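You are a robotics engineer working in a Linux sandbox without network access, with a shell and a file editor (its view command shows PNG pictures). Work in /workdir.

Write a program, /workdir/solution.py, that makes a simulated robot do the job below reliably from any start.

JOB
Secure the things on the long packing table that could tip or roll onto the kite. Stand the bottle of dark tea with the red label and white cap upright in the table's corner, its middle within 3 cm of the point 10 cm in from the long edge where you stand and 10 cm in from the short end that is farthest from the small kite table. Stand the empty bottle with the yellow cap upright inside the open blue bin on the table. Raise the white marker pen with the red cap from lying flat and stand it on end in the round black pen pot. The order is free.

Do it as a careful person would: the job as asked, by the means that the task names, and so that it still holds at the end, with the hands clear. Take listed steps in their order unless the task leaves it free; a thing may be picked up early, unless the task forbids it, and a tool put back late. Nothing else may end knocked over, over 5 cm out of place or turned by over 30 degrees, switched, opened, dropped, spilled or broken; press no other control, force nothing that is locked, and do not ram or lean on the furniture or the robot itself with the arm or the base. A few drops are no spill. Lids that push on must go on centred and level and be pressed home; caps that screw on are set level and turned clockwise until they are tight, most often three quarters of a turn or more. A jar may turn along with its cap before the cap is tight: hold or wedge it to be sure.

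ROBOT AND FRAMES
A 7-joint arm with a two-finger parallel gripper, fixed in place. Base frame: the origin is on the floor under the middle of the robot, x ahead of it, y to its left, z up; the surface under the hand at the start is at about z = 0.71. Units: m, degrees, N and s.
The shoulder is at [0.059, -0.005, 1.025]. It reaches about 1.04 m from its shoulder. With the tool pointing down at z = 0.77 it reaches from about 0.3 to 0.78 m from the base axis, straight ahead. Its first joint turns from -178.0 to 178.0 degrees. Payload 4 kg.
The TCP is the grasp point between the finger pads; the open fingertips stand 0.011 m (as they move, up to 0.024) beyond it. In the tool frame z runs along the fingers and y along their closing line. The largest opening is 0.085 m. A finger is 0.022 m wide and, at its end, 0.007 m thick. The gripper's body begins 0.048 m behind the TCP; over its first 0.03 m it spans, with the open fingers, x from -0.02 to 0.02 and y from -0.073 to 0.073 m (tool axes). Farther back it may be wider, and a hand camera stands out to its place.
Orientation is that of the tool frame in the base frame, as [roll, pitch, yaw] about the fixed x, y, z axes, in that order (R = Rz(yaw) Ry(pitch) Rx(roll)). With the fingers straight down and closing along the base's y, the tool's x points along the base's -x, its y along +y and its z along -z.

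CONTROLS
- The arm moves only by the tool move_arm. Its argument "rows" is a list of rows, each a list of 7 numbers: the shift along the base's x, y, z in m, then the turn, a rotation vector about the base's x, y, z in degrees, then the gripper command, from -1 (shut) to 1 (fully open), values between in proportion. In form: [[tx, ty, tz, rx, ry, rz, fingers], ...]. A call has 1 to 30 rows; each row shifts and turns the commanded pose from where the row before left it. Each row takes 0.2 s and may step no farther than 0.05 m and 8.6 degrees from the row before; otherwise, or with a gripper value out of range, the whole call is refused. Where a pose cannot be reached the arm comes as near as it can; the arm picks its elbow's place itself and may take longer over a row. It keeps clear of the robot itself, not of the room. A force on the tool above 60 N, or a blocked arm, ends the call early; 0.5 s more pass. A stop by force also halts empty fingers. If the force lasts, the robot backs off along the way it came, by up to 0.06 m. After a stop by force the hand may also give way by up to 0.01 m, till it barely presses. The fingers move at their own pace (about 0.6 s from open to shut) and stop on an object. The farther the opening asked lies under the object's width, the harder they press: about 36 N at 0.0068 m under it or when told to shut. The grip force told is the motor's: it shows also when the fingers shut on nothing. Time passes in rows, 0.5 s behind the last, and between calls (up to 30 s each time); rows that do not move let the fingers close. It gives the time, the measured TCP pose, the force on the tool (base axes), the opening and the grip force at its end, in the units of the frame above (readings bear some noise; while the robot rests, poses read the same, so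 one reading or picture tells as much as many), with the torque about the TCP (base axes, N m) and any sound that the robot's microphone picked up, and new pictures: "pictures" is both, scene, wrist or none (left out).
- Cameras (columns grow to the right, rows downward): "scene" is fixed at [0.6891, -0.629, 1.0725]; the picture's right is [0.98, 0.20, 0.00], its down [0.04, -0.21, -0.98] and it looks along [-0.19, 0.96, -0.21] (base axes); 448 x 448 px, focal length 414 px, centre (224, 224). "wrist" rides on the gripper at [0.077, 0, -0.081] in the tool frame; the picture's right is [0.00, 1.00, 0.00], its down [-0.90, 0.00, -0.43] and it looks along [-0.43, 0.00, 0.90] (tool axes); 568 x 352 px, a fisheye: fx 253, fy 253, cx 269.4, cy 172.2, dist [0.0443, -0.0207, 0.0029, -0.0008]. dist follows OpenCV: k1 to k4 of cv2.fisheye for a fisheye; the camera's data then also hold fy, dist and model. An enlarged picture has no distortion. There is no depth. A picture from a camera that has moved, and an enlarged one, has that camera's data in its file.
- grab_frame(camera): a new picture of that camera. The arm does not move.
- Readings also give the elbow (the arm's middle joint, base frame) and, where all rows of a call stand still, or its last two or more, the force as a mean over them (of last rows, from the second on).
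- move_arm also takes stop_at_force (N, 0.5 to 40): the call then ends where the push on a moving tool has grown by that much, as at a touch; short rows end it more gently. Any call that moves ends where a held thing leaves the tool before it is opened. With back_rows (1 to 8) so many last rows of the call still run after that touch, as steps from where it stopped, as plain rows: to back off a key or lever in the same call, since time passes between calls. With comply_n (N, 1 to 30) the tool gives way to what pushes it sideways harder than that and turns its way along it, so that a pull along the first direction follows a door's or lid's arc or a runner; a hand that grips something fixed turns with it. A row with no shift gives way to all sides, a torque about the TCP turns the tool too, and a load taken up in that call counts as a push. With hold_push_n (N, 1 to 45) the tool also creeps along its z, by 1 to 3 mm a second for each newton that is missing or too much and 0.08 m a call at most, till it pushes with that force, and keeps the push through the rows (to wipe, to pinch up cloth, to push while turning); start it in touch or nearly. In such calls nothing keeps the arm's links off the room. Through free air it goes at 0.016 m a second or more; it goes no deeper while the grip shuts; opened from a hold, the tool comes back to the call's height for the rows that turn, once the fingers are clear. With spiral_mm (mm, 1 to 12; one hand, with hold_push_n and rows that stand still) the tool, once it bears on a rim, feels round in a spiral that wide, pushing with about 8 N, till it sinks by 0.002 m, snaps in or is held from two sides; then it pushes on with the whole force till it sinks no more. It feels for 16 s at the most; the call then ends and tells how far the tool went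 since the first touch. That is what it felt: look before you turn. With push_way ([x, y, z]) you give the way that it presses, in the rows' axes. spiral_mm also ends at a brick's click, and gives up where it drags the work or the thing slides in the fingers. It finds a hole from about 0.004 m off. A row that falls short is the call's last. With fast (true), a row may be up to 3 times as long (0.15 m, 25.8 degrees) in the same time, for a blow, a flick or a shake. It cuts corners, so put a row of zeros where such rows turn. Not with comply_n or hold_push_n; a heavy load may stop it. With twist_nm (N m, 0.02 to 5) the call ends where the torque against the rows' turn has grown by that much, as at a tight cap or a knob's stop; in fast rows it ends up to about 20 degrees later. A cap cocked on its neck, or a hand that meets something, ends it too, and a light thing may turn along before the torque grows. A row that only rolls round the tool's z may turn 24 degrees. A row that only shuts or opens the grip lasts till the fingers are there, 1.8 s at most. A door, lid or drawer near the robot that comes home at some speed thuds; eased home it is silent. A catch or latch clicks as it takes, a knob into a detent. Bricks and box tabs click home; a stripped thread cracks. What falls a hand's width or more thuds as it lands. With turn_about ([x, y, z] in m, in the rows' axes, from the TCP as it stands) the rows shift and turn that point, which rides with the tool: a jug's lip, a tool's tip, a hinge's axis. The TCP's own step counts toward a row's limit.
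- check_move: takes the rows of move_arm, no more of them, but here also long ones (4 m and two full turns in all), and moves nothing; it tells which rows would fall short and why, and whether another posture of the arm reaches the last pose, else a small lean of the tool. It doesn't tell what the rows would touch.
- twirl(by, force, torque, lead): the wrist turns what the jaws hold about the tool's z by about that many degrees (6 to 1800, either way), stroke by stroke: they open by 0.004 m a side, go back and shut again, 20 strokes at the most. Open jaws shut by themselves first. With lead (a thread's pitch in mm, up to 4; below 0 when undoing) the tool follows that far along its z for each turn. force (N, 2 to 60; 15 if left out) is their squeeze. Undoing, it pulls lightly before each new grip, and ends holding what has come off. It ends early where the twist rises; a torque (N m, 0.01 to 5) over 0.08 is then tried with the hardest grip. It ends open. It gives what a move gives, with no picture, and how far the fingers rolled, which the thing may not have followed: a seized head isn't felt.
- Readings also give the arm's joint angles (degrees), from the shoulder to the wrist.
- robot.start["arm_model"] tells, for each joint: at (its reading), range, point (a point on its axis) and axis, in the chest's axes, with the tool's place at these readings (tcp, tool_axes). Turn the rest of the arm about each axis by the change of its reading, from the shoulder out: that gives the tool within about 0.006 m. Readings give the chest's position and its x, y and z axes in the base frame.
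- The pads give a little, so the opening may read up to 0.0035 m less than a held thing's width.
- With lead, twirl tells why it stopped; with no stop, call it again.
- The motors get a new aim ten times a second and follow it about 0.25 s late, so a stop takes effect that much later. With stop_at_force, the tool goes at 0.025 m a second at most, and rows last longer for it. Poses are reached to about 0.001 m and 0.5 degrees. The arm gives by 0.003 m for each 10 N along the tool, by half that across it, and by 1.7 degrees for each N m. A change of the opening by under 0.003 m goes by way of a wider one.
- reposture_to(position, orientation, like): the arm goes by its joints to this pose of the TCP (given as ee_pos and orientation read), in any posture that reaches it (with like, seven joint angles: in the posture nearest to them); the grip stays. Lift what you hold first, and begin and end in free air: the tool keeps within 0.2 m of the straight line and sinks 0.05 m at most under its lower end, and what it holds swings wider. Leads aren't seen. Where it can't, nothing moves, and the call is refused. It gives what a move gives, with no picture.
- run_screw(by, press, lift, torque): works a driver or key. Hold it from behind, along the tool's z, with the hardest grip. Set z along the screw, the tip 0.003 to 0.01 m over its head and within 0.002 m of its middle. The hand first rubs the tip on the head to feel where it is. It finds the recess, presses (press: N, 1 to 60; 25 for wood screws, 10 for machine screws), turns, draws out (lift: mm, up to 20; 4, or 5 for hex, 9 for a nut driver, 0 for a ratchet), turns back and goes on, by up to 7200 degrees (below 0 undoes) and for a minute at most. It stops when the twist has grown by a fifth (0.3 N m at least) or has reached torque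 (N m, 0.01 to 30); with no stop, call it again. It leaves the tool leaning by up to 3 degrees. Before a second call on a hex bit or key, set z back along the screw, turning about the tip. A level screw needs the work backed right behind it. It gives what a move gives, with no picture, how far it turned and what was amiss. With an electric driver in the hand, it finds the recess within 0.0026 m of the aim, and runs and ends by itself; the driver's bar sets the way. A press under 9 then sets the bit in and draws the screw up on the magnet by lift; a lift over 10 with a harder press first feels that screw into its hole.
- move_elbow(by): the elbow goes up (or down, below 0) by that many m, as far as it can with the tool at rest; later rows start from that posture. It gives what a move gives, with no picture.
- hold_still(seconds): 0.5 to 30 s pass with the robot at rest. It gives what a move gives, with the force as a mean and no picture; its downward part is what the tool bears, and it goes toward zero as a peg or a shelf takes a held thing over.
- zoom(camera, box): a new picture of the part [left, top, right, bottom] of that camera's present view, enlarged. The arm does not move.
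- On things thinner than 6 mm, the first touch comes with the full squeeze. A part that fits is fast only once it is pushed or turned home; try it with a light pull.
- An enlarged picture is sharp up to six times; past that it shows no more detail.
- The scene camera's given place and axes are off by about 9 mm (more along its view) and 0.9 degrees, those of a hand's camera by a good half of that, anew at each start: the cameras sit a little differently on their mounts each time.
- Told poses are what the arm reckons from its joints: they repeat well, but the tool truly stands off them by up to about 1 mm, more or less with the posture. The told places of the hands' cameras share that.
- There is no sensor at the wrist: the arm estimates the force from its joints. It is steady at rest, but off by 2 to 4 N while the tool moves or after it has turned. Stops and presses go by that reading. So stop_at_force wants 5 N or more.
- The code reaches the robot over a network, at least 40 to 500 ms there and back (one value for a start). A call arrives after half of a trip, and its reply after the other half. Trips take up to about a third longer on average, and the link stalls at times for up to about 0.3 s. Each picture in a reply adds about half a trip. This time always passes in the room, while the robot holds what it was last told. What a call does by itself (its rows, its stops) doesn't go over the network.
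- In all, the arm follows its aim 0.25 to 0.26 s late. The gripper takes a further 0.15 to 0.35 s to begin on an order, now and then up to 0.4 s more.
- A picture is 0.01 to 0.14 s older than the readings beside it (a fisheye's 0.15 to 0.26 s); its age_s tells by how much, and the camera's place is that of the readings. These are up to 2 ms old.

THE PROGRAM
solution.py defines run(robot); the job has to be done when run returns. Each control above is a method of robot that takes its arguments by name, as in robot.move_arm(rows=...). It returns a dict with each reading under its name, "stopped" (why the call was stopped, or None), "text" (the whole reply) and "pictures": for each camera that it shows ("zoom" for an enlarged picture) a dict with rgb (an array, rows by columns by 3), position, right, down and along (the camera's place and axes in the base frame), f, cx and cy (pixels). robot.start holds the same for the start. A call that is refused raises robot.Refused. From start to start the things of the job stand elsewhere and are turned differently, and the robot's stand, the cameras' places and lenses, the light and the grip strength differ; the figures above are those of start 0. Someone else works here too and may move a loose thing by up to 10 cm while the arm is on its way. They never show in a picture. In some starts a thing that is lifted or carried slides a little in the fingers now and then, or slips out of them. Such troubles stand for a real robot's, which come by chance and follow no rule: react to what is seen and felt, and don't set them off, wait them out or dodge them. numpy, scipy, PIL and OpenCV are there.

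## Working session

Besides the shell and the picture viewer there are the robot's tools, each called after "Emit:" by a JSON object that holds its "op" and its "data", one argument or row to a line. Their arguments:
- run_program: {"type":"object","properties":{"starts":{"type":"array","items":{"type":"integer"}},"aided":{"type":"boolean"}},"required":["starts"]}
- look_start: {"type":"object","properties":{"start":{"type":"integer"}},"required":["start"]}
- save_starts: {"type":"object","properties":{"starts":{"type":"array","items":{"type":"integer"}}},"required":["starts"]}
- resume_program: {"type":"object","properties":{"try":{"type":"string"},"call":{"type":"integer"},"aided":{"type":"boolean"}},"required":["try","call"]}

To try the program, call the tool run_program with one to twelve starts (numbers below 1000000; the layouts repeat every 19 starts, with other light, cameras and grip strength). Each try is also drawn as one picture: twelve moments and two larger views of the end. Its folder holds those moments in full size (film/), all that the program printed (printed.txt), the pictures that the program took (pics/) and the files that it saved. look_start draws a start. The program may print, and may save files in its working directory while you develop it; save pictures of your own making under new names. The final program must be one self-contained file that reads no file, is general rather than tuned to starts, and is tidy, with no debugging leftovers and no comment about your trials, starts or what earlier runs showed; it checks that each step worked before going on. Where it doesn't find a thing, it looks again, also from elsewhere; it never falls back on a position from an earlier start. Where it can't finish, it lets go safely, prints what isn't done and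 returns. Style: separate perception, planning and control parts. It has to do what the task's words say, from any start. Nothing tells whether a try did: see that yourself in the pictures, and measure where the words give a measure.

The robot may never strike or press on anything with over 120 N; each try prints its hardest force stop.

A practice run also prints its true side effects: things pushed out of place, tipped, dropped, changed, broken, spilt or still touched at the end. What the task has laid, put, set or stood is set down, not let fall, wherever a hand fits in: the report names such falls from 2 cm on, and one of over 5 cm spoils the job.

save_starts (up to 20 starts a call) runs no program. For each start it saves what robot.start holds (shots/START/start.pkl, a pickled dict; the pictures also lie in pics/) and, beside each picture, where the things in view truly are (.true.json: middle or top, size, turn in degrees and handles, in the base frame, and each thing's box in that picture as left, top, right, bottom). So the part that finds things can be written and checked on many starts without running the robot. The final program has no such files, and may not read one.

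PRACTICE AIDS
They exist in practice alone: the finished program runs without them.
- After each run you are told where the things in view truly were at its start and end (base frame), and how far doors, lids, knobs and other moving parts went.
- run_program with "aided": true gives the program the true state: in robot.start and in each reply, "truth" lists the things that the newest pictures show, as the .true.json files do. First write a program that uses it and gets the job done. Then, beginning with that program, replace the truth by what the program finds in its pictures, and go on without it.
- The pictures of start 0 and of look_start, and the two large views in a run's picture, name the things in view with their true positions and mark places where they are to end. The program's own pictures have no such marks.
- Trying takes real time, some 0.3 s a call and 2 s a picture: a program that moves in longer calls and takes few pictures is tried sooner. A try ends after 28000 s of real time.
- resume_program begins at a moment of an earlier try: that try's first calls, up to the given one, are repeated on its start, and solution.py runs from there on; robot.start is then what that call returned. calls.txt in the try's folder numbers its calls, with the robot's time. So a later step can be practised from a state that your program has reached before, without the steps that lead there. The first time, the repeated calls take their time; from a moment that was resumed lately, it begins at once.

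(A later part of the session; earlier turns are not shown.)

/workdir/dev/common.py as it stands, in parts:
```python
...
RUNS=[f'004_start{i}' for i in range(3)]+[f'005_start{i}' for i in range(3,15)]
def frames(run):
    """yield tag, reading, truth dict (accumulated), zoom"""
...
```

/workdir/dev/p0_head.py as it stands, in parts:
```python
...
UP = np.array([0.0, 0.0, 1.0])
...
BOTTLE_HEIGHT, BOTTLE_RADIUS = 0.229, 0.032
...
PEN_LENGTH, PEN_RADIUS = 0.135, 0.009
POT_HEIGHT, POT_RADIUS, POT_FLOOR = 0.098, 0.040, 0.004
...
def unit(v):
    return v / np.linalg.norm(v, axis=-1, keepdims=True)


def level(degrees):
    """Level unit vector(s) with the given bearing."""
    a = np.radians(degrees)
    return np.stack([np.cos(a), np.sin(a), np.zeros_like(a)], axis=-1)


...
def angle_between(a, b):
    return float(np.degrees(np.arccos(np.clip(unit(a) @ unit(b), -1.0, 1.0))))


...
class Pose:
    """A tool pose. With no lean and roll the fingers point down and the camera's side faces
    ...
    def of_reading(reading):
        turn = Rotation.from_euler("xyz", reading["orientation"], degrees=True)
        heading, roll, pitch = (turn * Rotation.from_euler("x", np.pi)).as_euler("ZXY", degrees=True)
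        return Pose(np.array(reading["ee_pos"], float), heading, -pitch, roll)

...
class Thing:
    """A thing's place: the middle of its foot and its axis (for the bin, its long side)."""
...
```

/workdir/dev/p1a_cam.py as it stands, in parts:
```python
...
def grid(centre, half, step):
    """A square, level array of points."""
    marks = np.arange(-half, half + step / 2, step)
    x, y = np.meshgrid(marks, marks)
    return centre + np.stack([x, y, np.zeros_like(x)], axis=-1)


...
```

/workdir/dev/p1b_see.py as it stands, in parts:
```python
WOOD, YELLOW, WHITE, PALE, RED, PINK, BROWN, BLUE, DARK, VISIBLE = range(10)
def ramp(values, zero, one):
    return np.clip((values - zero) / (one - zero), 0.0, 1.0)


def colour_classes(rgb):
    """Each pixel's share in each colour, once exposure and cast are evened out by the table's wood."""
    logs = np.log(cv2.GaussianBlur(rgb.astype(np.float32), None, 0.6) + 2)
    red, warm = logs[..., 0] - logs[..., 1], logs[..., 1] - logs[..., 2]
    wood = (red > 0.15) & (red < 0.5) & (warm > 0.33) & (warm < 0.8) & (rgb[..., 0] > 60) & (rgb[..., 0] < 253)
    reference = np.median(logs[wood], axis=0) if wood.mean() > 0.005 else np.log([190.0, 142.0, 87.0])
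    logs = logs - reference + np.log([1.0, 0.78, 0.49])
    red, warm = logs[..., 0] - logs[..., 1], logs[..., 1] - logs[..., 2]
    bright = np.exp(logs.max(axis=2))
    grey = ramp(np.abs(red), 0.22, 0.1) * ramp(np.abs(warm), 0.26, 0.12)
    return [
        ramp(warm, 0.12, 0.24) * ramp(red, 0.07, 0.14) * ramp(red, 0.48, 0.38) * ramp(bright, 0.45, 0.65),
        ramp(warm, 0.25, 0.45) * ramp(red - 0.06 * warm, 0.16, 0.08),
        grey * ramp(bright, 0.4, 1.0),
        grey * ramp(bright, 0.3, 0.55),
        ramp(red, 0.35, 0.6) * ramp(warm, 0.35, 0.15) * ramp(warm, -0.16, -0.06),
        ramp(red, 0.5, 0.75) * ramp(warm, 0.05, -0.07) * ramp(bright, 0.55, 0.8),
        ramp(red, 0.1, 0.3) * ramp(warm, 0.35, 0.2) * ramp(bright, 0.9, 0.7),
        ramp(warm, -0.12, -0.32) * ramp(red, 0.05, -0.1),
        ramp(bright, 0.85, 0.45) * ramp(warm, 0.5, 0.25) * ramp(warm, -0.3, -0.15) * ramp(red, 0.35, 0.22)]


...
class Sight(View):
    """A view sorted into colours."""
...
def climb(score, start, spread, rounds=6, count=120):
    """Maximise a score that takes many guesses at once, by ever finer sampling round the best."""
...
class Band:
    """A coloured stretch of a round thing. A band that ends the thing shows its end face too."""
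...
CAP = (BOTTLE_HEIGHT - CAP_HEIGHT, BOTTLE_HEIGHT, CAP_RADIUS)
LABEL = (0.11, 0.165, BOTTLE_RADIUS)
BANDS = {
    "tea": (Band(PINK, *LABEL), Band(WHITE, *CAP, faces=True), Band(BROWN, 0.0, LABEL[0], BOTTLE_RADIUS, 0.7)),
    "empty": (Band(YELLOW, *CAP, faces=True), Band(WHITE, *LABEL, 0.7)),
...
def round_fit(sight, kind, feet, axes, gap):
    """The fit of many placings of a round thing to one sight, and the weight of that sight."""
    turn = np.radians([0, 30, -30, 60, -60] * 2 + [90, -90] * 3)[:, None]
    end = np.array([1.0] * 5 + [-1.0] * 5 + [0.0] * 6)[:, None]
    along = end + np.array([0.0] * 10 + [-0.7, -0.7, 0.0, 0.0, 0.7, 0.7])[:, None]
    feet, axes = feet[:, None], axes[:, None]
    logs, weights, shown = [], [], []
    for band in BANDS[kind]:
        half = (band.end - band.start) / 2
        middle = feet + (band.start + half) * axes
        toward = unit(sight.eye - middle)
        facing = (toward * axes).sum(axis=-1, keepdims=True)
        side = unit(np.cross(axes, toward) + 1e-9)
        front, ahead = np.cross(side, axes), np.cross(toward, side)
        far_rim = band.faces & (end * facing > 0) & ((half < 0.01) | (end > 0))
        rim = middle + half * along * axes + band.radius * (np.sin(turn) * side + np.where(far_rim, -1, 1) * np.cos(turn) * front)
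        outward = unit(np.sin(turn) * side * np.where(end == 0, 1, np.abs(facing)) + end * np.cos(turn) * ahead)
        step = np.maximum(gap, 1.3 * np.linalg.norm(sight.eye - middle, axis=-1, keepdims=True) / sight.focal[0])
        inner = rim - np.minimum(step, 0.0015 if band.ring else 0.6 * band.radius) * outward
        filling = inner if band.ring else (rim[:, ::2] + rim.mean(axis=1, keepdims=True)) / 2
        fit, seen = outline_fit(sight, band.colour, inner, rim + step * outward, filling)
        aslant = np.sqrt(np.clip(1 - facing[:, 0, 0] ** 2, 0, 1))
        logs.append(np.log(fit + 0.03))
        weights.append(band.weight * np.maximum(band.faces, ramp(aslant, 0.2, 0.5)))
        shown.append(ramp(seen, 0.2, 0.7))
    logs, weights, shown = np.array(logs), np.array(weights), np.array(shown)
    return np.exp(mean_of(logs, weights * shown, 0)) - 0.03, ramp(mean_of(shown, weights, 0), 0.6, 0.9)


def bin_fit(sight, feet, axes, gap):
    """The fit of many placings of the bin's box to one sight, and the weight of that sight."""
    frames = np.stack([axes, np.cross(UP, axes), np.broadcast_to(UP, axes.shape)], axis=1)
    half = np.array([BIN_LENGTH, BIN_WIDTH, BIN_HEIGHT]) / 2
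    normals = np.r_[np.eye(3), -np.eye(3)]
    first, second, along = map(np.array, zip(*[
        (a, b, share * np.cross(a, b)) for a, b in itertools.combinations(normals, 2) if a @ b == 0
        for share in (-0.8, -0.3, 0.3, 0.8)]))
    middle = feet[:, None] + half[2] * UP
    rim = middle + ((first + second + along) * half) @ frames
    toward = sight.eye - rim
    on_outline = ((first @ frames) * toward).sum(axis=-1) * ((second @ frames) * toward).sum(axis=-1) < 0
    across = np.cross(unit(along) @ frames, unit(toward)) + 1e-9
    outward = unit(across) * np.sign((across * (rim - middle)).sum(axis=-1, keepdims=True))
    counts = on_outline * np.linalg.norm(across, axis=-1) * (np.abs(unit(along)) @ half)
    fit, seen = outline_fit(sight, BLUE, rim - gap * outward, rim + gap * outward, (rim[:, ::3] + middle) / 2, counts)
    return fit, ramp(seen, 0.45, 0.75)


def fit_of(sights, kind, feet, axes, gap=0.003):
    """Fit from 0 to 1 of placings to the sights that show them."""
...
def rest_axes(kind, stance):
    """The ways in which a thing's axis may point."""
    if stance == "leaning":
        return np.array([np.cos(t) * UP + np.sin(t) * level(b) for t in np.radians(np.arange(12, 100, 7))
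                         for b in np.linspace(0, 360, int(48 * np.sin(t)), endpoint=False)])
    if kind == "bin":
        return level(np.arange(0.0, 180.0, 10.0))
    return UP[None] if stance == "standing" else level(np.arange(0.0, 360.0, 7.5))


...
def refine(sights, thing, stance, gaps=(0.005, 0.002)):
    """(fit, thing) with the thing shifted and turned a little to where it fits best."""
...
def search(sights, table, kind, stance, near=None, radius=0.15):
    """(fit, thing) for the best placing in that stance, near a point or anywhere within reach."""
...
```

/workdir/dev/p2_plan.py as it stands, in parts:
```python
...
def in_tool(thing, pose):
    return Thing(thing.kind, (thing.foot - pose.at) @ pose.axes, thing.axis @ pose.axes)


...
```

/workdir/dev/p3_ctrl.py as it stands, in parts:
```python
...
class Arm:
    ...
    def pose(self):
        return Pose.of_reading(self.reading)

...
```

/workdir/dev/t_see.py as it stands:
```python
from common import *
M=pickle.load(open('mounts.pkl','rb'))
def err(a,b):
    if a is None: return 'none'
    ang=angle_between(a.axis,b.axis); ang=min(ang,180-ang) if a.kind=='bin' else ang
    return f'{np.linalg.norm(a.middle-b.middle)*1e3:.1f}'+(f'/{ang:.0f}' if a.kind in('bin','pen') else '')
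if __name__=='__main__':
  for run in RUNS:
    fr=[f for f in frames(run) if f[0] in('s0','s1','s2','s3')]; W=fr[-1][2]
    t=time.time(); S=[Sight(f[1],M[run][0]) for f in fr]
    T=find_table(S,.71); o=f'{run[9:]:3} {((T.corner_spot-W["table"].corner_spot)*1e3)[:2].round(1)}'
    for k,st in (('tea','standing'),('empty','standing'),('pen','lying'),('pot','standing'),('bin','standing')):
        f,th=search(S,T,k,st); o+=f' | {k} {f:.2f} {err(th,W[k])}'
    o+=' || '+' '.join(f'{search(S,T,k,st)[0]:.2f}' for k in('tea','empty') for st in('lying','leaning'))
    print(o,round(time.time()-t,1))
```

View /workdir/dev/v.png

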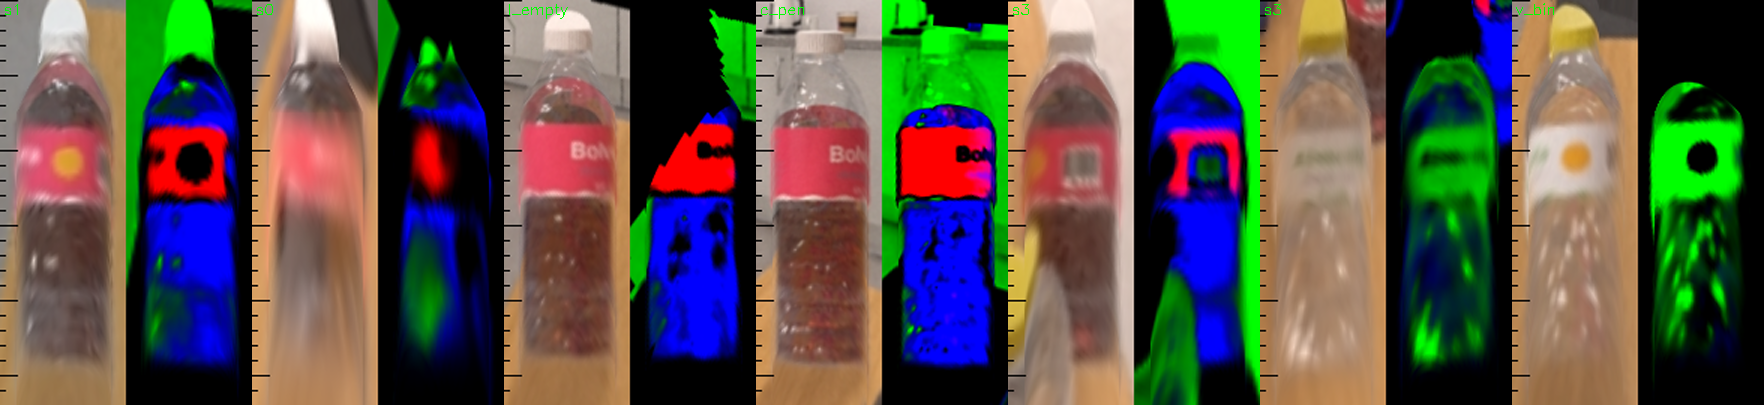

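```bash
cd /workdir/dev; python3 - <<'E'
s=open('p1b_see.py').read()
s=s.replace("LABEL = (0.11, 0.165, BOTTLE_RADIUS)","LABEL = (0.12, 0.166, 0.031)").replace("Band(BROWN, 0.0, LABEL[0], BOTTLE_RADIUS, 0.7)","Band(BROWN, 0.01, 0.118, 0.031, 0.7)")
s=s.replace("ramp(red, 0.5, 0.75) * ramp(warm, 0.05, -0.07) * ramp(bright, 0.55, 0.8)","ramp(red, 0.35, 0.65) * ramp(warm, 0.1, -0.05) * ramp(bright, 0.5, 0.7)")
s=s.replace("ramp(red, 0.1, 0.3) * ramp(warm, 0.35, 0.2) * ramp(bright, 0.9, 0.7)","ramp(red, 0.03, 0.16) * ramp(warm, 0.38, 0.24) * ramp(warm, -0.2, -0.1) * ramp(bright, 0.9, 0.7)")
s=s.replace("ramp(aslant, 0.2, 0.5)","ramp(aslant, 0.25, 0.6)")
s=s.replace("""    rim = middle + ((first + second + along) * half) @ frames
""","""    edge = (first + second + along) * half
    low_front = np.all(first + second == [1, 0, 1], axis=1)
    rim = middle + edge @ frames
""").replace("counts = on_outline * np","counts = on_outline * ~low_front * np").replace("return level(np.arange(0.0, 180.0, 10.0))","return level(np.arange(0.0, 360.0, 12.0))")
s+='''
def pen_in_pot(sights, pot):
    """(fit, pen) for the best placing of the pen on end in the pot, either way up."""
    floor = pot.foot + POT_FLOOR * UP
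    feet = grid(floor, 0.027, 0.009).reshape(-1, 3)
    feet = feet[np.linalg.norm(feet - floor, axis=1) < 0.03]
    axes = unit(feet + POT_HEIGHT * UP - feet[:, None]).reshape(-1, 3)
    feet = np.repeat(feet, len(feet), axis=0)
    feet, axes = np.r_[feet, feet + PEN_LENGTH * axes], np.r_[axes, -axes]
    best = np.argsort(-fit_of(sights, "pen", feet, axes, 0.005))[:3]
    return max((refine(sights, Thing("pen", feet[i], axes[i]), "leaning", (0.003,)) for i in best), key=lambda f: f[0])


def held_pen(sight, pose, pen):
    """(fit, pen) after the pen may have swung and slid between the fingers; `pen` is in the tool frame."""
    pivot = pen.foot + ((0.02 * UP - pen.foot) @ pen.axis) * pen.axis

    def placed(guesses):
        swing = Rotation.from_euler("y", guesses[:, :1], degrees=True)
        return pivot + swing.apply(pen.foot - pivot + guesses[:, 1:] * pen.axis), swing.apply(pen.axis)

    def fits(guesses, gap):
        feet, axes = placed(guesses)
        fit = fit_of([sight], "pen", pose.at + feet @ pose.axes.T, axes @ pose.axes.T, gap)
        return fit - np.abs(guesses) @ [0.0005, 1.5]

    guesses = np.array(list(itertools.product(np.arange(-60, 61, 2.0), np.arange(-0.02, 0.021, 0.004))))
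    best = climb(lambda g: fits(g, 0.0015), guesses[np.argmax(fits(guesses, 0.003))], [2, 0.002], 4, 60)
    feet, axes = placed(best[None])
    return float(fits(best[None], 0.003)[0]), Thing("pen", feet[0], axes[0])

'''
open('p1b_see.py','w').write(s)
E
python3 t_see.py | cut -c1-150
cat > t_close.py <<'E'
from t_see import *
for run in RUNS:
    o=run[9:]; fr=frames(run); S={}
    for tag,r,W,z in fr:
        if tag in S or len(W)<6: continue
        s=S[tag]=Sight(r,M[run][0]); k=tag[2:]
        if tag in('c_empty','l_empty'): k='bin'
        elif tag in('c_pen','d_pen'): k='pot'
        elif tag[:2] not in('v_','r_') or k=='corner': k=None
        if k:
            f,th=search([s],W['table'],k,'lying' if k=='pen' else 'standing',W[k].middle+[.03,.04,0]); o+=f'|{tag[:3]} {f:.2f} {err(th,W[k])}'.replace(' 0.',' .')
        P=Pose.of_reading(r)
        if tag=='g_pen': L=in_tool(W['pen'],P)
        if tag in('l_pen','c_pen'):
            f,h=held_pen(s,P,L); o+=f'|H {f:.2f} {angle_between(h.axis,L.axis):.0f}'
    fr={f[0]:f for f in fr}; S={k:Sight(fr[k][1],M[run][0]) for k in('o_pen','e_pot','e0','e1','v_pot','s0','s3') if k in fr}
    for c in (('o_pen','e_pot'),('e0','e1'),('e_pot',),('v_pot',),('s0','s3')):
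        if all(x in S for x in c): o+=f' P{pen_in_pot([S[x] for x in c],W["pot"])[0]:.2f}'
    print(o.replace(' 0.',' .'))
E
python3 t_close.py
```

```text
0   [-0.3  0.1] | tea 0.55 1.6 | empty 0.86 1.5 | pen 0.71 1.5/1 | pot 0.43 1.0 | bin 0.74 6.9/1 || 0.30 0.30 0.17 0.84 3.9
1   [0.6 1.1] | tea 0.72 0.8 | empty 0.80 1.1 | pen 0.68 1.6/1 | pot 0.46 1.7 | bin 0.68 4.7/1 || 0.20 0.32 0.22 0.81 3.5
2   [ 1.8 -0.5] | tea 0.53 1.4 | empty 0.77 1.2 | pen 0.72 2.3/0 | pot 0.53 0.6 | bin 0.91 11.6/0 || 0.26 0.31 0.21 0.89 3.4
3   [2.2 0.6] | tea 0.71 2.0 | empty 0.86 0.4 | pen 0.67 1.9/0 | pot 0.53 1.5 | bin 0.76 6.2/0 || 0.21 0.28 0.13 0.87 3.2
4   [-4.1 -0.4] | tea 0.75 1.2 | empty 0.80 2.7 | pen 0.73 4.3/0 | pot 0.43 3.3 | bin 0.66 3.4/1 || 0.21 0.31 0.20 0.85 3.2
5   [ 1.1 -1.4] | tea 0.69 1.2 | empty 0.82 1.8 | pen 0.67 3.8/1 | pot 0.58 0.2 | bin 0.70 9.4/0 || 0.18 0.23 0.30 0.83 3.6
6   [0.4 0.6] | tea 0.56 1.2 | empty 0.75 1.0 | pen 0.76 2.4/1 | pot 0.46 1.4 | bin 0.81 9.2/0 || 0.25 0.28 0.30 0.80 3.6
7   [-1.2  0.6] | tea 0.53 0.6 | empty 0.82 1.2 | pen 0.74 1.5/1 | pot 0.57 2.4 | bin 0.69 20.0/2 || 0.23 0.29 0.33 0.83 3.6
8   [-0.   0.5] | tea 0.63 0.4 | empty 0.89 0.2 | pen 0.64 1.7/1 | pot 0.47 0.7 | bin 0.76 5.6/0 || 0.21 0.30 0.27 0.89 3.6
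9   [0.6 0.4] | tea 0.54 1.3 | empty 0.80 0.9 | pen 0.72 2.5/0 | pot 0.52 0.0 | bin 0.79 6.2/0 || 0.19 0.31 0.13 0.87 3.8
10  [ 0.9 -0.8] | tea 0.52 1.5 | empty 0.79 0.6 | pen 0.76 2.4/1 | pot 0.56 0.7 | bin 0.85 8.2/1 || 0.16 0.27 0.29 0.83 3.8
11  [-1.2 -2. ] | tea 0.61 1.6 | empty 0.76 2.0 | pen 0.70 0.8/0 | pot 0.47 1.8 | bin 0.91 10.0/0 || 0.23 0.31 0.29 0.80 3.7
12  [-0.8 -0.2] | tea 0.53 0.4 | empty 0.79 2.3 | pen 0.73 2.2/0 | pot 0.41 1.5 | bin 0.73 6.6/1 || 0.25 0.28 0.00 0.88 3.5
13  [-1.5  1.2] | tea 0.58 1.1 | empty 0.80 1.3 | pen 0.76 3.4/1 | pot 0.44 2.0 | bin 0.70 2.5/1 || 0.23 0.31 0.17 0.84 3.5
14  [-0.7  1.6] | tea 0.70 0.5 | empty 0.89 2.3 | pen 0.67 1.5/2 | pot 0.57 2.1 | bin 0.91 3.0/0 || 0.16 0.25 0.19 0.89 3.5
0|v_b 1.00 6.1/0|v_e 1.00 1.2|r_e 1.00 1.5|l_e .70 72.2/0|c_e .47 67.2/81|v_t .94 2.2|r_t .89 1.8|v_p .72 1.5|v_p .93 1.0/1|r_p .94 1.6/1|H .44 18 P0.07 P0.06 P0.06
1|v_b 1.00 10.6/0|v_e 1.00 1.7|r_e 1.00 1.4|l_e .61 62.1/56|c_e .84 2.8/1|v_t .80 1.9|r_t .64 2.5|v_p .69 1.3|v_p .91 1.6/1|r_p .87 3.2/0|H .43 5|c_p .00 none|H .35 5|d_p .62 14.9 P0.86 P0.51 P0.93 P0.06 P0.06
2|v_b 1.00 5.3/0|v_e 1.00 .6|r_e 1.00 1.4|l_e .36 4.9/28|c_e .58 45.7/87|v_t .91 .5|r_t .43 2.4|v_p .72 .5|v_p .84 3.3/0|r_p .92 1.2/0|H .40 3|c_p .00 none|H .38 5|d_p .62 3.4 P0.83 P0.54 P0.94 P0.06 P0.05
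3|v_b 1.00 2.6/0|v_e 1.00 1.7|r_e 1.00 .7|l_e .69 6.2/0|c_e .79 18.0/1|v_t .90 .6|r_t .71 2.2|v_p .68 1.3|v_p .89 2.6/1|r_p .97 1.7/1|H .52 1|c_p .17 148.4|H .38 14|d_p .54 8.5 P0.84 P0.67 P0.94 P0.06 P0.07
4|v_b 1.00 1.6/1|v_e 1.00 .1|r_e 1.00 1.3|l_e .76 52.3/1|c_e .56 21.1/2|v_t .93 3.1|r_t .73 3.2|v_p .44 12.5|v_p .91 2.5/0|r_p .98 1.9/1|H .47 16|c_p .24 130.4|H .33 19|d_p .59 3.2 P0.80 P0.74 P0.81 P0.06 P0.06
5|v_b 1.00 7.1/0|v_e 1.00 .2|r_e 1.00 1.5|l_e .76 33.1/1|c_e .66 141.5/3|v_t .89 1.9|r_t .68 2.6|v_p .68 1.9|v_p .84 3.7/0|r_p .86 4.3/1|H .60 19|c_p .23 172.1|H .04 12|d_p .54 2.4 P0.74 P0.54 P0.70 P0.05 P0.06
6|v_b 1.00 2.7/0|v_e 1.00 1.0|r_e 1.00 1.3|l_e .57 63.5/88|c_e .66 63.2/0|v_t .79 2.4|r_t .50 2.2|v_p .69 .7|v_p .91 3.1/0|r_p .99 3.2/0|H .61 21|c_p .22 119.6|H .34 20|d_p .63 .4 P0.85 P0.58 P0.94 P0.07 P0.06
7|v_b 1.00 4.9/0|v_e 1.00 .7|r_e 1.00 1.3|l_e .67 15.5/62|c_e .51 11.3/12|v_t .89 1.9|r_t .51 2.1|v_p .43 10.0|v_p .92 .7/1|r_p .90 1.3/1|H .41 7|c_p .19 119.9|H .28 2|d_p .62 5.8 P0.84 P0.55 P0.92 P0.07 P0.05
8|v_b 1.00 2.4/1|v_e 1.00 1.5|r_e 1.00 1.2|l_e .84 7.6/1|c_e .82 6.2/0|v_t .85 1.7|r_t .72 2.0|v_p .72 .9|v_p .95 1.3/0|r_p .94 2.1/0|H .43 2|c_p .00 none|H .40 1|d_p .71 9.7 P0.84 P0.61 P0.94 P0.07 P0.08
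9|v_b 1.00 4.2/0|v_e 1.00 .9|r_e 1.00 .5|l_e .75 17.4/1|c_e .83 .4/0|v_t .77 1.5|r_t .72 1.2|v_p .68 .3|v_p .86 3.4/0|r_p .87 1.6/1|H .60 13|c_p .00 none|H .40 17|d_p .68 5.9 P0.88 P0.47 P0.94 P0.06 P0.05
10|v_b 1.00 4.3/0|v_e 1.00 1.0|r_e 1.00 .9|l_e .73 3.4/4|c_e .83 7.1/1|v_t .78 1.6|r_t .43 1.6|v_p .73 .5|v_p .90 2.7/0|r_p .98 1.7/1|H .66 18|c_p .00 none|H .38 8|d_p .62 .4 P0.85 P0.63 P0.93 P0.06 P0.05
11|v_b 1.00 6.6/0|v_e 1.00 .5|r_e 1.00 1.7|l_e .76 45.1/2|c_e .51 16.2/25|v_t .90 1.3|r_t .48 .8|v_p .73 2.5|v_p .90 1.4/0|r_p .89 1.5/0|H .32 6|c_p .00 none|H .46 15|d_p .66 7.3 P0.85 P0.57 P0.94 P0.06 P0.06
12|v_b 1.00 .9/0|v_e 1.00 .9|r_e .91 1.1|l_e .73 1.7/1|c_e .65 138.7/3|v_t .86 1.6|r_t .44 1.6|v_p .43 10.6|v_p .91 1.7/0|r_p .93 2.8/1|H .44 17|c_p .12 132.6|H .52 18|d_p .49 26.0 P0.84 P0.54 P0.94 P0.07 P0.07
13|v_b 1.00 3.6/1|v_e 1.00 1.3|r_e 1.00 1.5|l_e .56 20.1/0|c_e .51 34.1/82|v_t .78 2.1|r_t .75 2.2|v_p .71 1.4|v_p .91 3.3/1|r_p .95 1.9/1|H .28 17|c_p .00 none|H .22 51|d_p .52 19.7 P0.81 P0.62 P0.92 P0.07 P0.07
14|v_b 1.00 2.9/0|v_e 1.00 2.0|r_e 1.00 3.2|l_e .41 57.4/81|c_e .79 22.9/1|v_t .95 2.4|r_t .88 1.9|v_p .76 1.9|v_p .90 .3/1|r_p .91 1.3/0|H .42 4|c_p .00 none|H .38 12|d_p .68 12.7 P0.84 P0.55 P0.94 P0.06 P0.04
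```

```bash
cd /workdir/dev && wc -l *.py && cat p0_head.py p1a_cam.py
```

```text
   16 an0.py
   31 common.py
   16 mont.py
  167 p0_head.py
  125 p1a_cam.py
  294 p1b_see.py
  264 p2_plan.py
   72 p3_ctrl.py
    7 t_cal.py
   19 t_close.py
   23 t_col.py
   22 t_plan.py
   15 t_see.py
   15 t_slide.py
   13 t_v.py
   13 t_zf.py
   90 x_aided.py
   26 x_log.py
 1228 total
"""Secure the tea bottle, the empty bottle and the marker pen on the packing table."""
import itertools
from dataclasses import dataclass, replace

import cv2
import numpy as np
from scipy import ndimage, optimize
from scipy.spatial import cKDTree
from scipy.spatial.transform import Rotation

UP = np.array([0.0, 0.0, 1.0])

# Sizes of the things (m).
BOTTLE_HEIGHT, BOTTLE_RADIUS = 0.229, 0.032
CAP_HEIGHT, CAP_RADIUS = 0.014, 0.0155
PEN_LENGTH, PEN_RADIUS = 0.135, 0.009
POT_HEIGHT, POT_RADIUS, POT_FLOOR = 0.098, 0.040, 0.004
BIN_LENGTH, BIN_WIDTH, BIN_HEIGHT, BIN_FLOOR = 0.235, 0.150, 0.125, 0.004
CORNER_INSET = 0.10

# Outlines of the round things: (distance from the foot, radius).
BOTTLE_OUTLINE = ((0.0, BOTTLE_RADIUS), (0.175, BOTTLE_RADIUS), (0.21, CAP_RADIUS), (BOTTLE_HEIGHT, CAP_RADIUS))
OUTLINES = {
    "tea": BOTTLE_OUTLINE,
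    "empty": BOTTLE_OUTLINE,
    "pen": ((0.0, PEN_RADIUS), (PEN_LENGTH, PEN_RADIUS)),
    "pot": ((0.0, POT_RADIUS), (POT_HEIGHT, POT_RADIUS)),
}

# The robot (m).
SHOULDER = np.array([0.06, 0.0, 1.025])
UPPER_ARM, FOREARM, WRIST_TO_TCP = 0.4208, 0.3143, 0.3095
FULL_OPENING = 0.085
CAMERA_IN_TOOL = np.array([0.077, 0.0, -0.081])
NOMINAL_TABLE_Z = 0.71


# ======================================================================================
# Geometry
# ======================================================================================

def wrap(degrees):
    return (degrees + 180.0) % 360.0 - 180.0


def unit(v):
    return v / np.linalg.norm(v, axis=-1, keepdims=True)


def level(degrees):
    """Level unit vector(s) with the given bearing."""
    a = np.radians(degrees)
    return np.stack([np.cos(a), np.sin(a), np.zeros_like(a)], axis=-1)


def bearing(v):
    return float(np.degrees(np.arctan2(v[1], v[0])))


def azimuth(point):
    """Bearing of a point as seen from the shoulder."""
    return bearing(point[:2] - SHOULDER[:2])


def apart(a, b):
    """Level distance between two points."""
    return float(np.linalg.norm(a[:2] - b[:2]))


def at_height(point, z):
    return np.array([point[0], point[1], z])


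def angle_between(a, b):
    return float(np.degrees(np.arccos(np.clip(unit(a) @ unit(b), -1.0, 1.0))))


@dataclass(frozen=True)
class Pose:
    """A tool pose. With no lean and roll the fingers point down and the camera's side faces
    `heading`; `lean` swings the fingers toward the heading, `roll` turns the tool about it."""
    at: np.ndarray
    heading: float
    lean: float = 0.0
    roll: float = 0.0

    @staticmethod
    def of_reading(reading):
        turn = Rotation.from_euler("xyz", reading["orientation"], degrees=True)
        heading, roll, pitch = (turn * Rotation.from_euler("x", np.pi)).as_euler("ZXY", degrees=True)
        return Pose(np.array(reading["ee_pos"], float), heading, -pitch, roll)

    @property
    def axes(self):
        turn = Rotation.from_euler("ZXY", [self.heading, self.roll, -self.lean], degrees=True)
        return turn.as_matrix() * [1.0, -1.0, -1.0]

    @property
    def twist(self):
        """Heading relative to the arm; the last joint has its stop where this is 180 degrees."""
        return wrap(self.heading - azimuth(self.at))

    def shifted(self, by):
        return replace(self, at=self.at + by)


@dataclass(frozen=True)
class Thing:
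    """A thing's place: the middle of its foot and its axis (for the bin, its long side)."""
    kind: str
    foot: np.ndarray
    axis: np.ndarray

    @property
    def length(self):
        return OUTLINES[self.kind][-1][0]

    @property
    def head(self):
        return self.foot + self.length * self.axis

    @property
    def middle(self):
        return self.foot + UP * BIN_HEIGHT / 2 if self.kind == "bin" else (self.foot + self.head) / 2

    @property
    def upright(self):
        return self.axis[2] > 0.98

    def surface(self):
        """Points on the thing's walls, about a centimetre apart."""
        if self.kind == "bin":
            along, across = np.linspace(-0.5, 0.5, 21), np.linspace(-0.5, 0.5, 14)
            ring = np.array([(a, s) for a in along for s in (-0.5, 0.5)] + [(s, a) for a in across for s in (-0.5, 0.5)])
            ring = ring * [BIN_LENGTH, BIN_WIDTH] @ [self.axis, np.cross(UP, self.axis)]
            return np.concatenate([self.foot + ring + z * UP for z in np.linspace(0, BIN_HEIGHT, 7)])
        steps = np.linspace(0, self.length, int(self.length / 0.014) + 2)
        radii = np.interp(steps, *np.transpose(OUTLINES[self.kind]))
        return np.concatenate([circle(self.foot + s * self.axis, self.axis, r, 16) for s, r in zip(steps, radii)])


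def circle(centre, normal, radius, count):
    u = unit(np.cross(normal, UP if abs(normal[2]) < 0.9 else [0.0, -1.0, 0.0]))
    a = np.linspace(0, 2 * np.pi, count, endpoint=False)[:, None]
    return centre + radius * (np.cos(a) * u + np.sin(a) * np.cross(normal, u))


@dataclass(frozen=True)
class Table:
    """The table top: the corner of the job, the way along the near edge and the way inward."""
    corner: np.ndarray
    along: np.ndarray
    inward: np.ndarray

    @property
    def z(self):
        return float(self.corner[2])

    @property
    def corner_spot(self):
        return self.corner + CORNER_INSET * (self.along + self.inward)

    def margin(self, points):
        """How far points lie inside the two edges that meet at the corner."""
        offset = points - self.corner
        return np.minimum(offset @ self.along, offset @ self.inward)


# ======================================================================================
# Perception
# ======================================================================================

class View:
    """A picture from the hand camera. `mount` (turn, shift) corrects the camera's told place."""

    def __init__(self, picture, mount):
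        self.rgb = np.asarray(picture["rgb"])
        self.focal = np.array([picture["f"], picture.get("fy", picture["f"])])
        self.centre = np.array([picture["cx"], picture["cy"]]) - 0.5
        self.dist = picture.get("dist")
        self.told_axes = np.column_stack([picture["right"], picture["down"], picture["along"]])
        self.told_eye = np.array(picture["position"], float)
        self.remount(mount)

    def remount(self, mount):
        self.axes = self.told_axes @ Rotation.from_rotvec(mount[:3]).as_matrix()
        self.eye = self.told_eye + self.told_axes @ mount[3:]

    def _radius(self, angle):
        if self.dist is None:
            return np.tan(np.minimum(angle, 1.5))
        return angle * np.polyval([*self.dist[::-1], 1.0], np.minimum(angle, 1.5) ** 2)

    def project(self, points):
        local = (points - self.eye) @ self.axes
        off = np.linalg.norm(local[..., :2], axis=-1, keepdims=True) + 1e-12
        return self.centre + self.focal * local[..., :2] / off * self._radius(np.arctan2(off, local[..., 2:]))

    def rays(self, pixels):
        flat = (pixels - self.centre) / self.focal
        off = np.linalg.norm(flat, axis=-1, keepdims=True) + 1e-12
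        table = np.linspace(0, 1.5, 600)
        angle = np.interp(off, self._radius(table), table)
        return np.concatenate([np.sin(angle) * flat / off, np.cos(angle)], axis=-1) @ self.axes.T

    def on_level(self, pixels, z):
        """Where the pixels' rays meet the level plane at height z."""
        rays = self.rays(pixels)
        return self.eye + rays * (z - self.eye[2]) / np.minimum(rays[..., 2:], -1e-3)

    def shows(self, pixels):
        """Whether pixels lie in the frame and inside the lens's circle."""
        inside = np.all((pixels > 1) & (pixels < np.array(self.rgb.shape[1::-1]) - 2), axis=-1)
        return inside & ((self.dist is None) | (np.linalg.norm((pixels - self.centre) / self.focal, axis=-1) < 1.12))


def sample(image, pixels):
    """Interpolated values of an image at an array of pixels."""
    flat = pixels.reshape(-1, 2).astype(np.float32)
    block = np.resize(flat, (len(flat) // 1024 + 1, 1024, 2))
    values = cv2.remap(image, block, None, cv2.INTER_LINEAR, borderMode=cv2.BORDER_REPLICATE)
    return values.reshape(-1, *image.shape[2:])[:len(flat)].reshape(*pixels.shape[:-1], *image.shape[2:])


def grid(centre, half, step):
    """A square, level array of points."""
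    marks = np.arange(-half, half + step / 2, step)
    x, y = np.meshgrid(marks, marks)
    return centre + np.stack([x, y, np.zeros_like(x)], axis=-1)


def texture_matches(views, z, slack):
    """Pixel pairs (view, pixels, view, pixels) that show the same spot of the table's texture."""
    step, half = 0.0015, 14
    reach = half + int(slack / step)
    points = grid(np.mean([v.on_level(v.centre * [1.0, 0.6], z) for v in views], axis=0), 0.55, step)
    maps = []
    for view in views:
        pixels = view.project(points)
        flat = np.log(sample(view.rgb.astype(np.float32), pixels) + 20)
        flat = cv2.GaussianBlur(flat, None, 1.2) - cv2.GaussianBlur(flat, None, 6)
        usable = view.shows(pixels) & (unit(view.eye - points)[..., 2] > 0.6)
        maps.append((view, flat, cv2.erode(usable.astype(np.uint8), np.ones((2 * reach + 3,) * 2), borderValue=0)))
    pairs = []
    for (a, flat_a, usable_a), (b, flat_b, usable_b) in itertools.combinations(maps, 2):
        corners = cv2.goodFeaturesToTrack(flat_a.mean(axis=2), 400, 0.001, 10, mask=usable_a & usable_b, blockSize=9)
        found = []
        for col, row in ([] if corners is None else corners[:, 0].astype(int)):
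            fit = cv2.matchTemplate(flat_b[row - reach:row + reach + 1, col - reach:col + reach + 1],
                                    flat_a[row - half:row + half + 1, col - half:col + half + 1], cv2.TM_CCOEFF_NORMED)
            _, peak, _, (i, j) = cv2.minMaxLoc(fit)
            if peak < 0.75 or min(i, j) < 1 or max(i, j) > len(fit) - 2:
                continue
            top = fit[j - 1:j + 2, i - 1:i + 2]
            slope = np.array([top[1, 2] - top[1, 0], top[2, 1] - top[0, 1]]) / 2
            skew = (top[0, 0] + top[2, 2] - top[0, 2] - top[2, 0]) / 4
            curve = -np.array([[top[1] @ [1, -2, 1], skew], [skew, top[:, 1] @ [1, -2, 1]]])
            if np.linalg.eigvalsh(curve)[0] > 0.02:
                shift = np.array([i, j]) - (reach - half) + np.linalg.solve(curve, slope)
                found.append((points[row, col], points[row, col] + step * np.r_[shift, 0]))
        if found:
            found = np.array(found)
            pairs.append((a, a.project(found[:, 0]), b, b.project(found[:, 1])))
    return pairs


def calibrate(views):
    """The camera's mount and the table's height that make the views agree on the table top,
    and the number of matches that bear them out."""
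    def misfit(guess, pairs):
        for view in views:
            view.remount(guess[:6])
        z = NOMINAL_TABLE_Z + guess[6]
        gaps = [(a.on_level(in_a, z) - b.on_level(in_b, z))[:, :2] / 0.001 for a, in_a, b, in_b in pairs]
        return np.concatenate(gaps + [np.zeros((0, 2))])

    def solve(guess, pairs, tolerances, height_spread):
        spread = np.array([0.01] * 3 + [0.005] * 3 + [height_spread])
        for tolerance in tolerances:
            weights = 1 / (1 + (misfit(guess, pairs) ** 2).sum(axis=1, keepdims=True) / tolerance ** 2)
            guess = spread * optimize.least_squares(
                lambda scaled: np.r_[(weights * misfit(spread * scaled, pairs)).ravel(), scaled], np.zeros(7)).x
        return guess, int((np.linalg.norm(misfit(guess, pairs), axis=1) < 1).sum())

    guess, _ = solve(np.zeros(7), texture_matches(views, NOMINAL_TABLE_Z, 0.036), (20, 8, 4, 2), 0.005)
    pairs = texture_matches(views, NOMINAL_TABLE_Z + guess[6], 0.008)
    guess, agreeing = solve(guess, pairs, (2, 1, 0.7), 0.005)
    if abs(guess[6]) < 0.008:
        # Height and camera depth are hard to tell apart, so small differences go to the camera.
        guess, agreeing = solve(guess, pairs, (1, 0.7), 0.0001)
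    return guess[:6], NOMINAL_TABLE_Z + guess[6], agreeing
```

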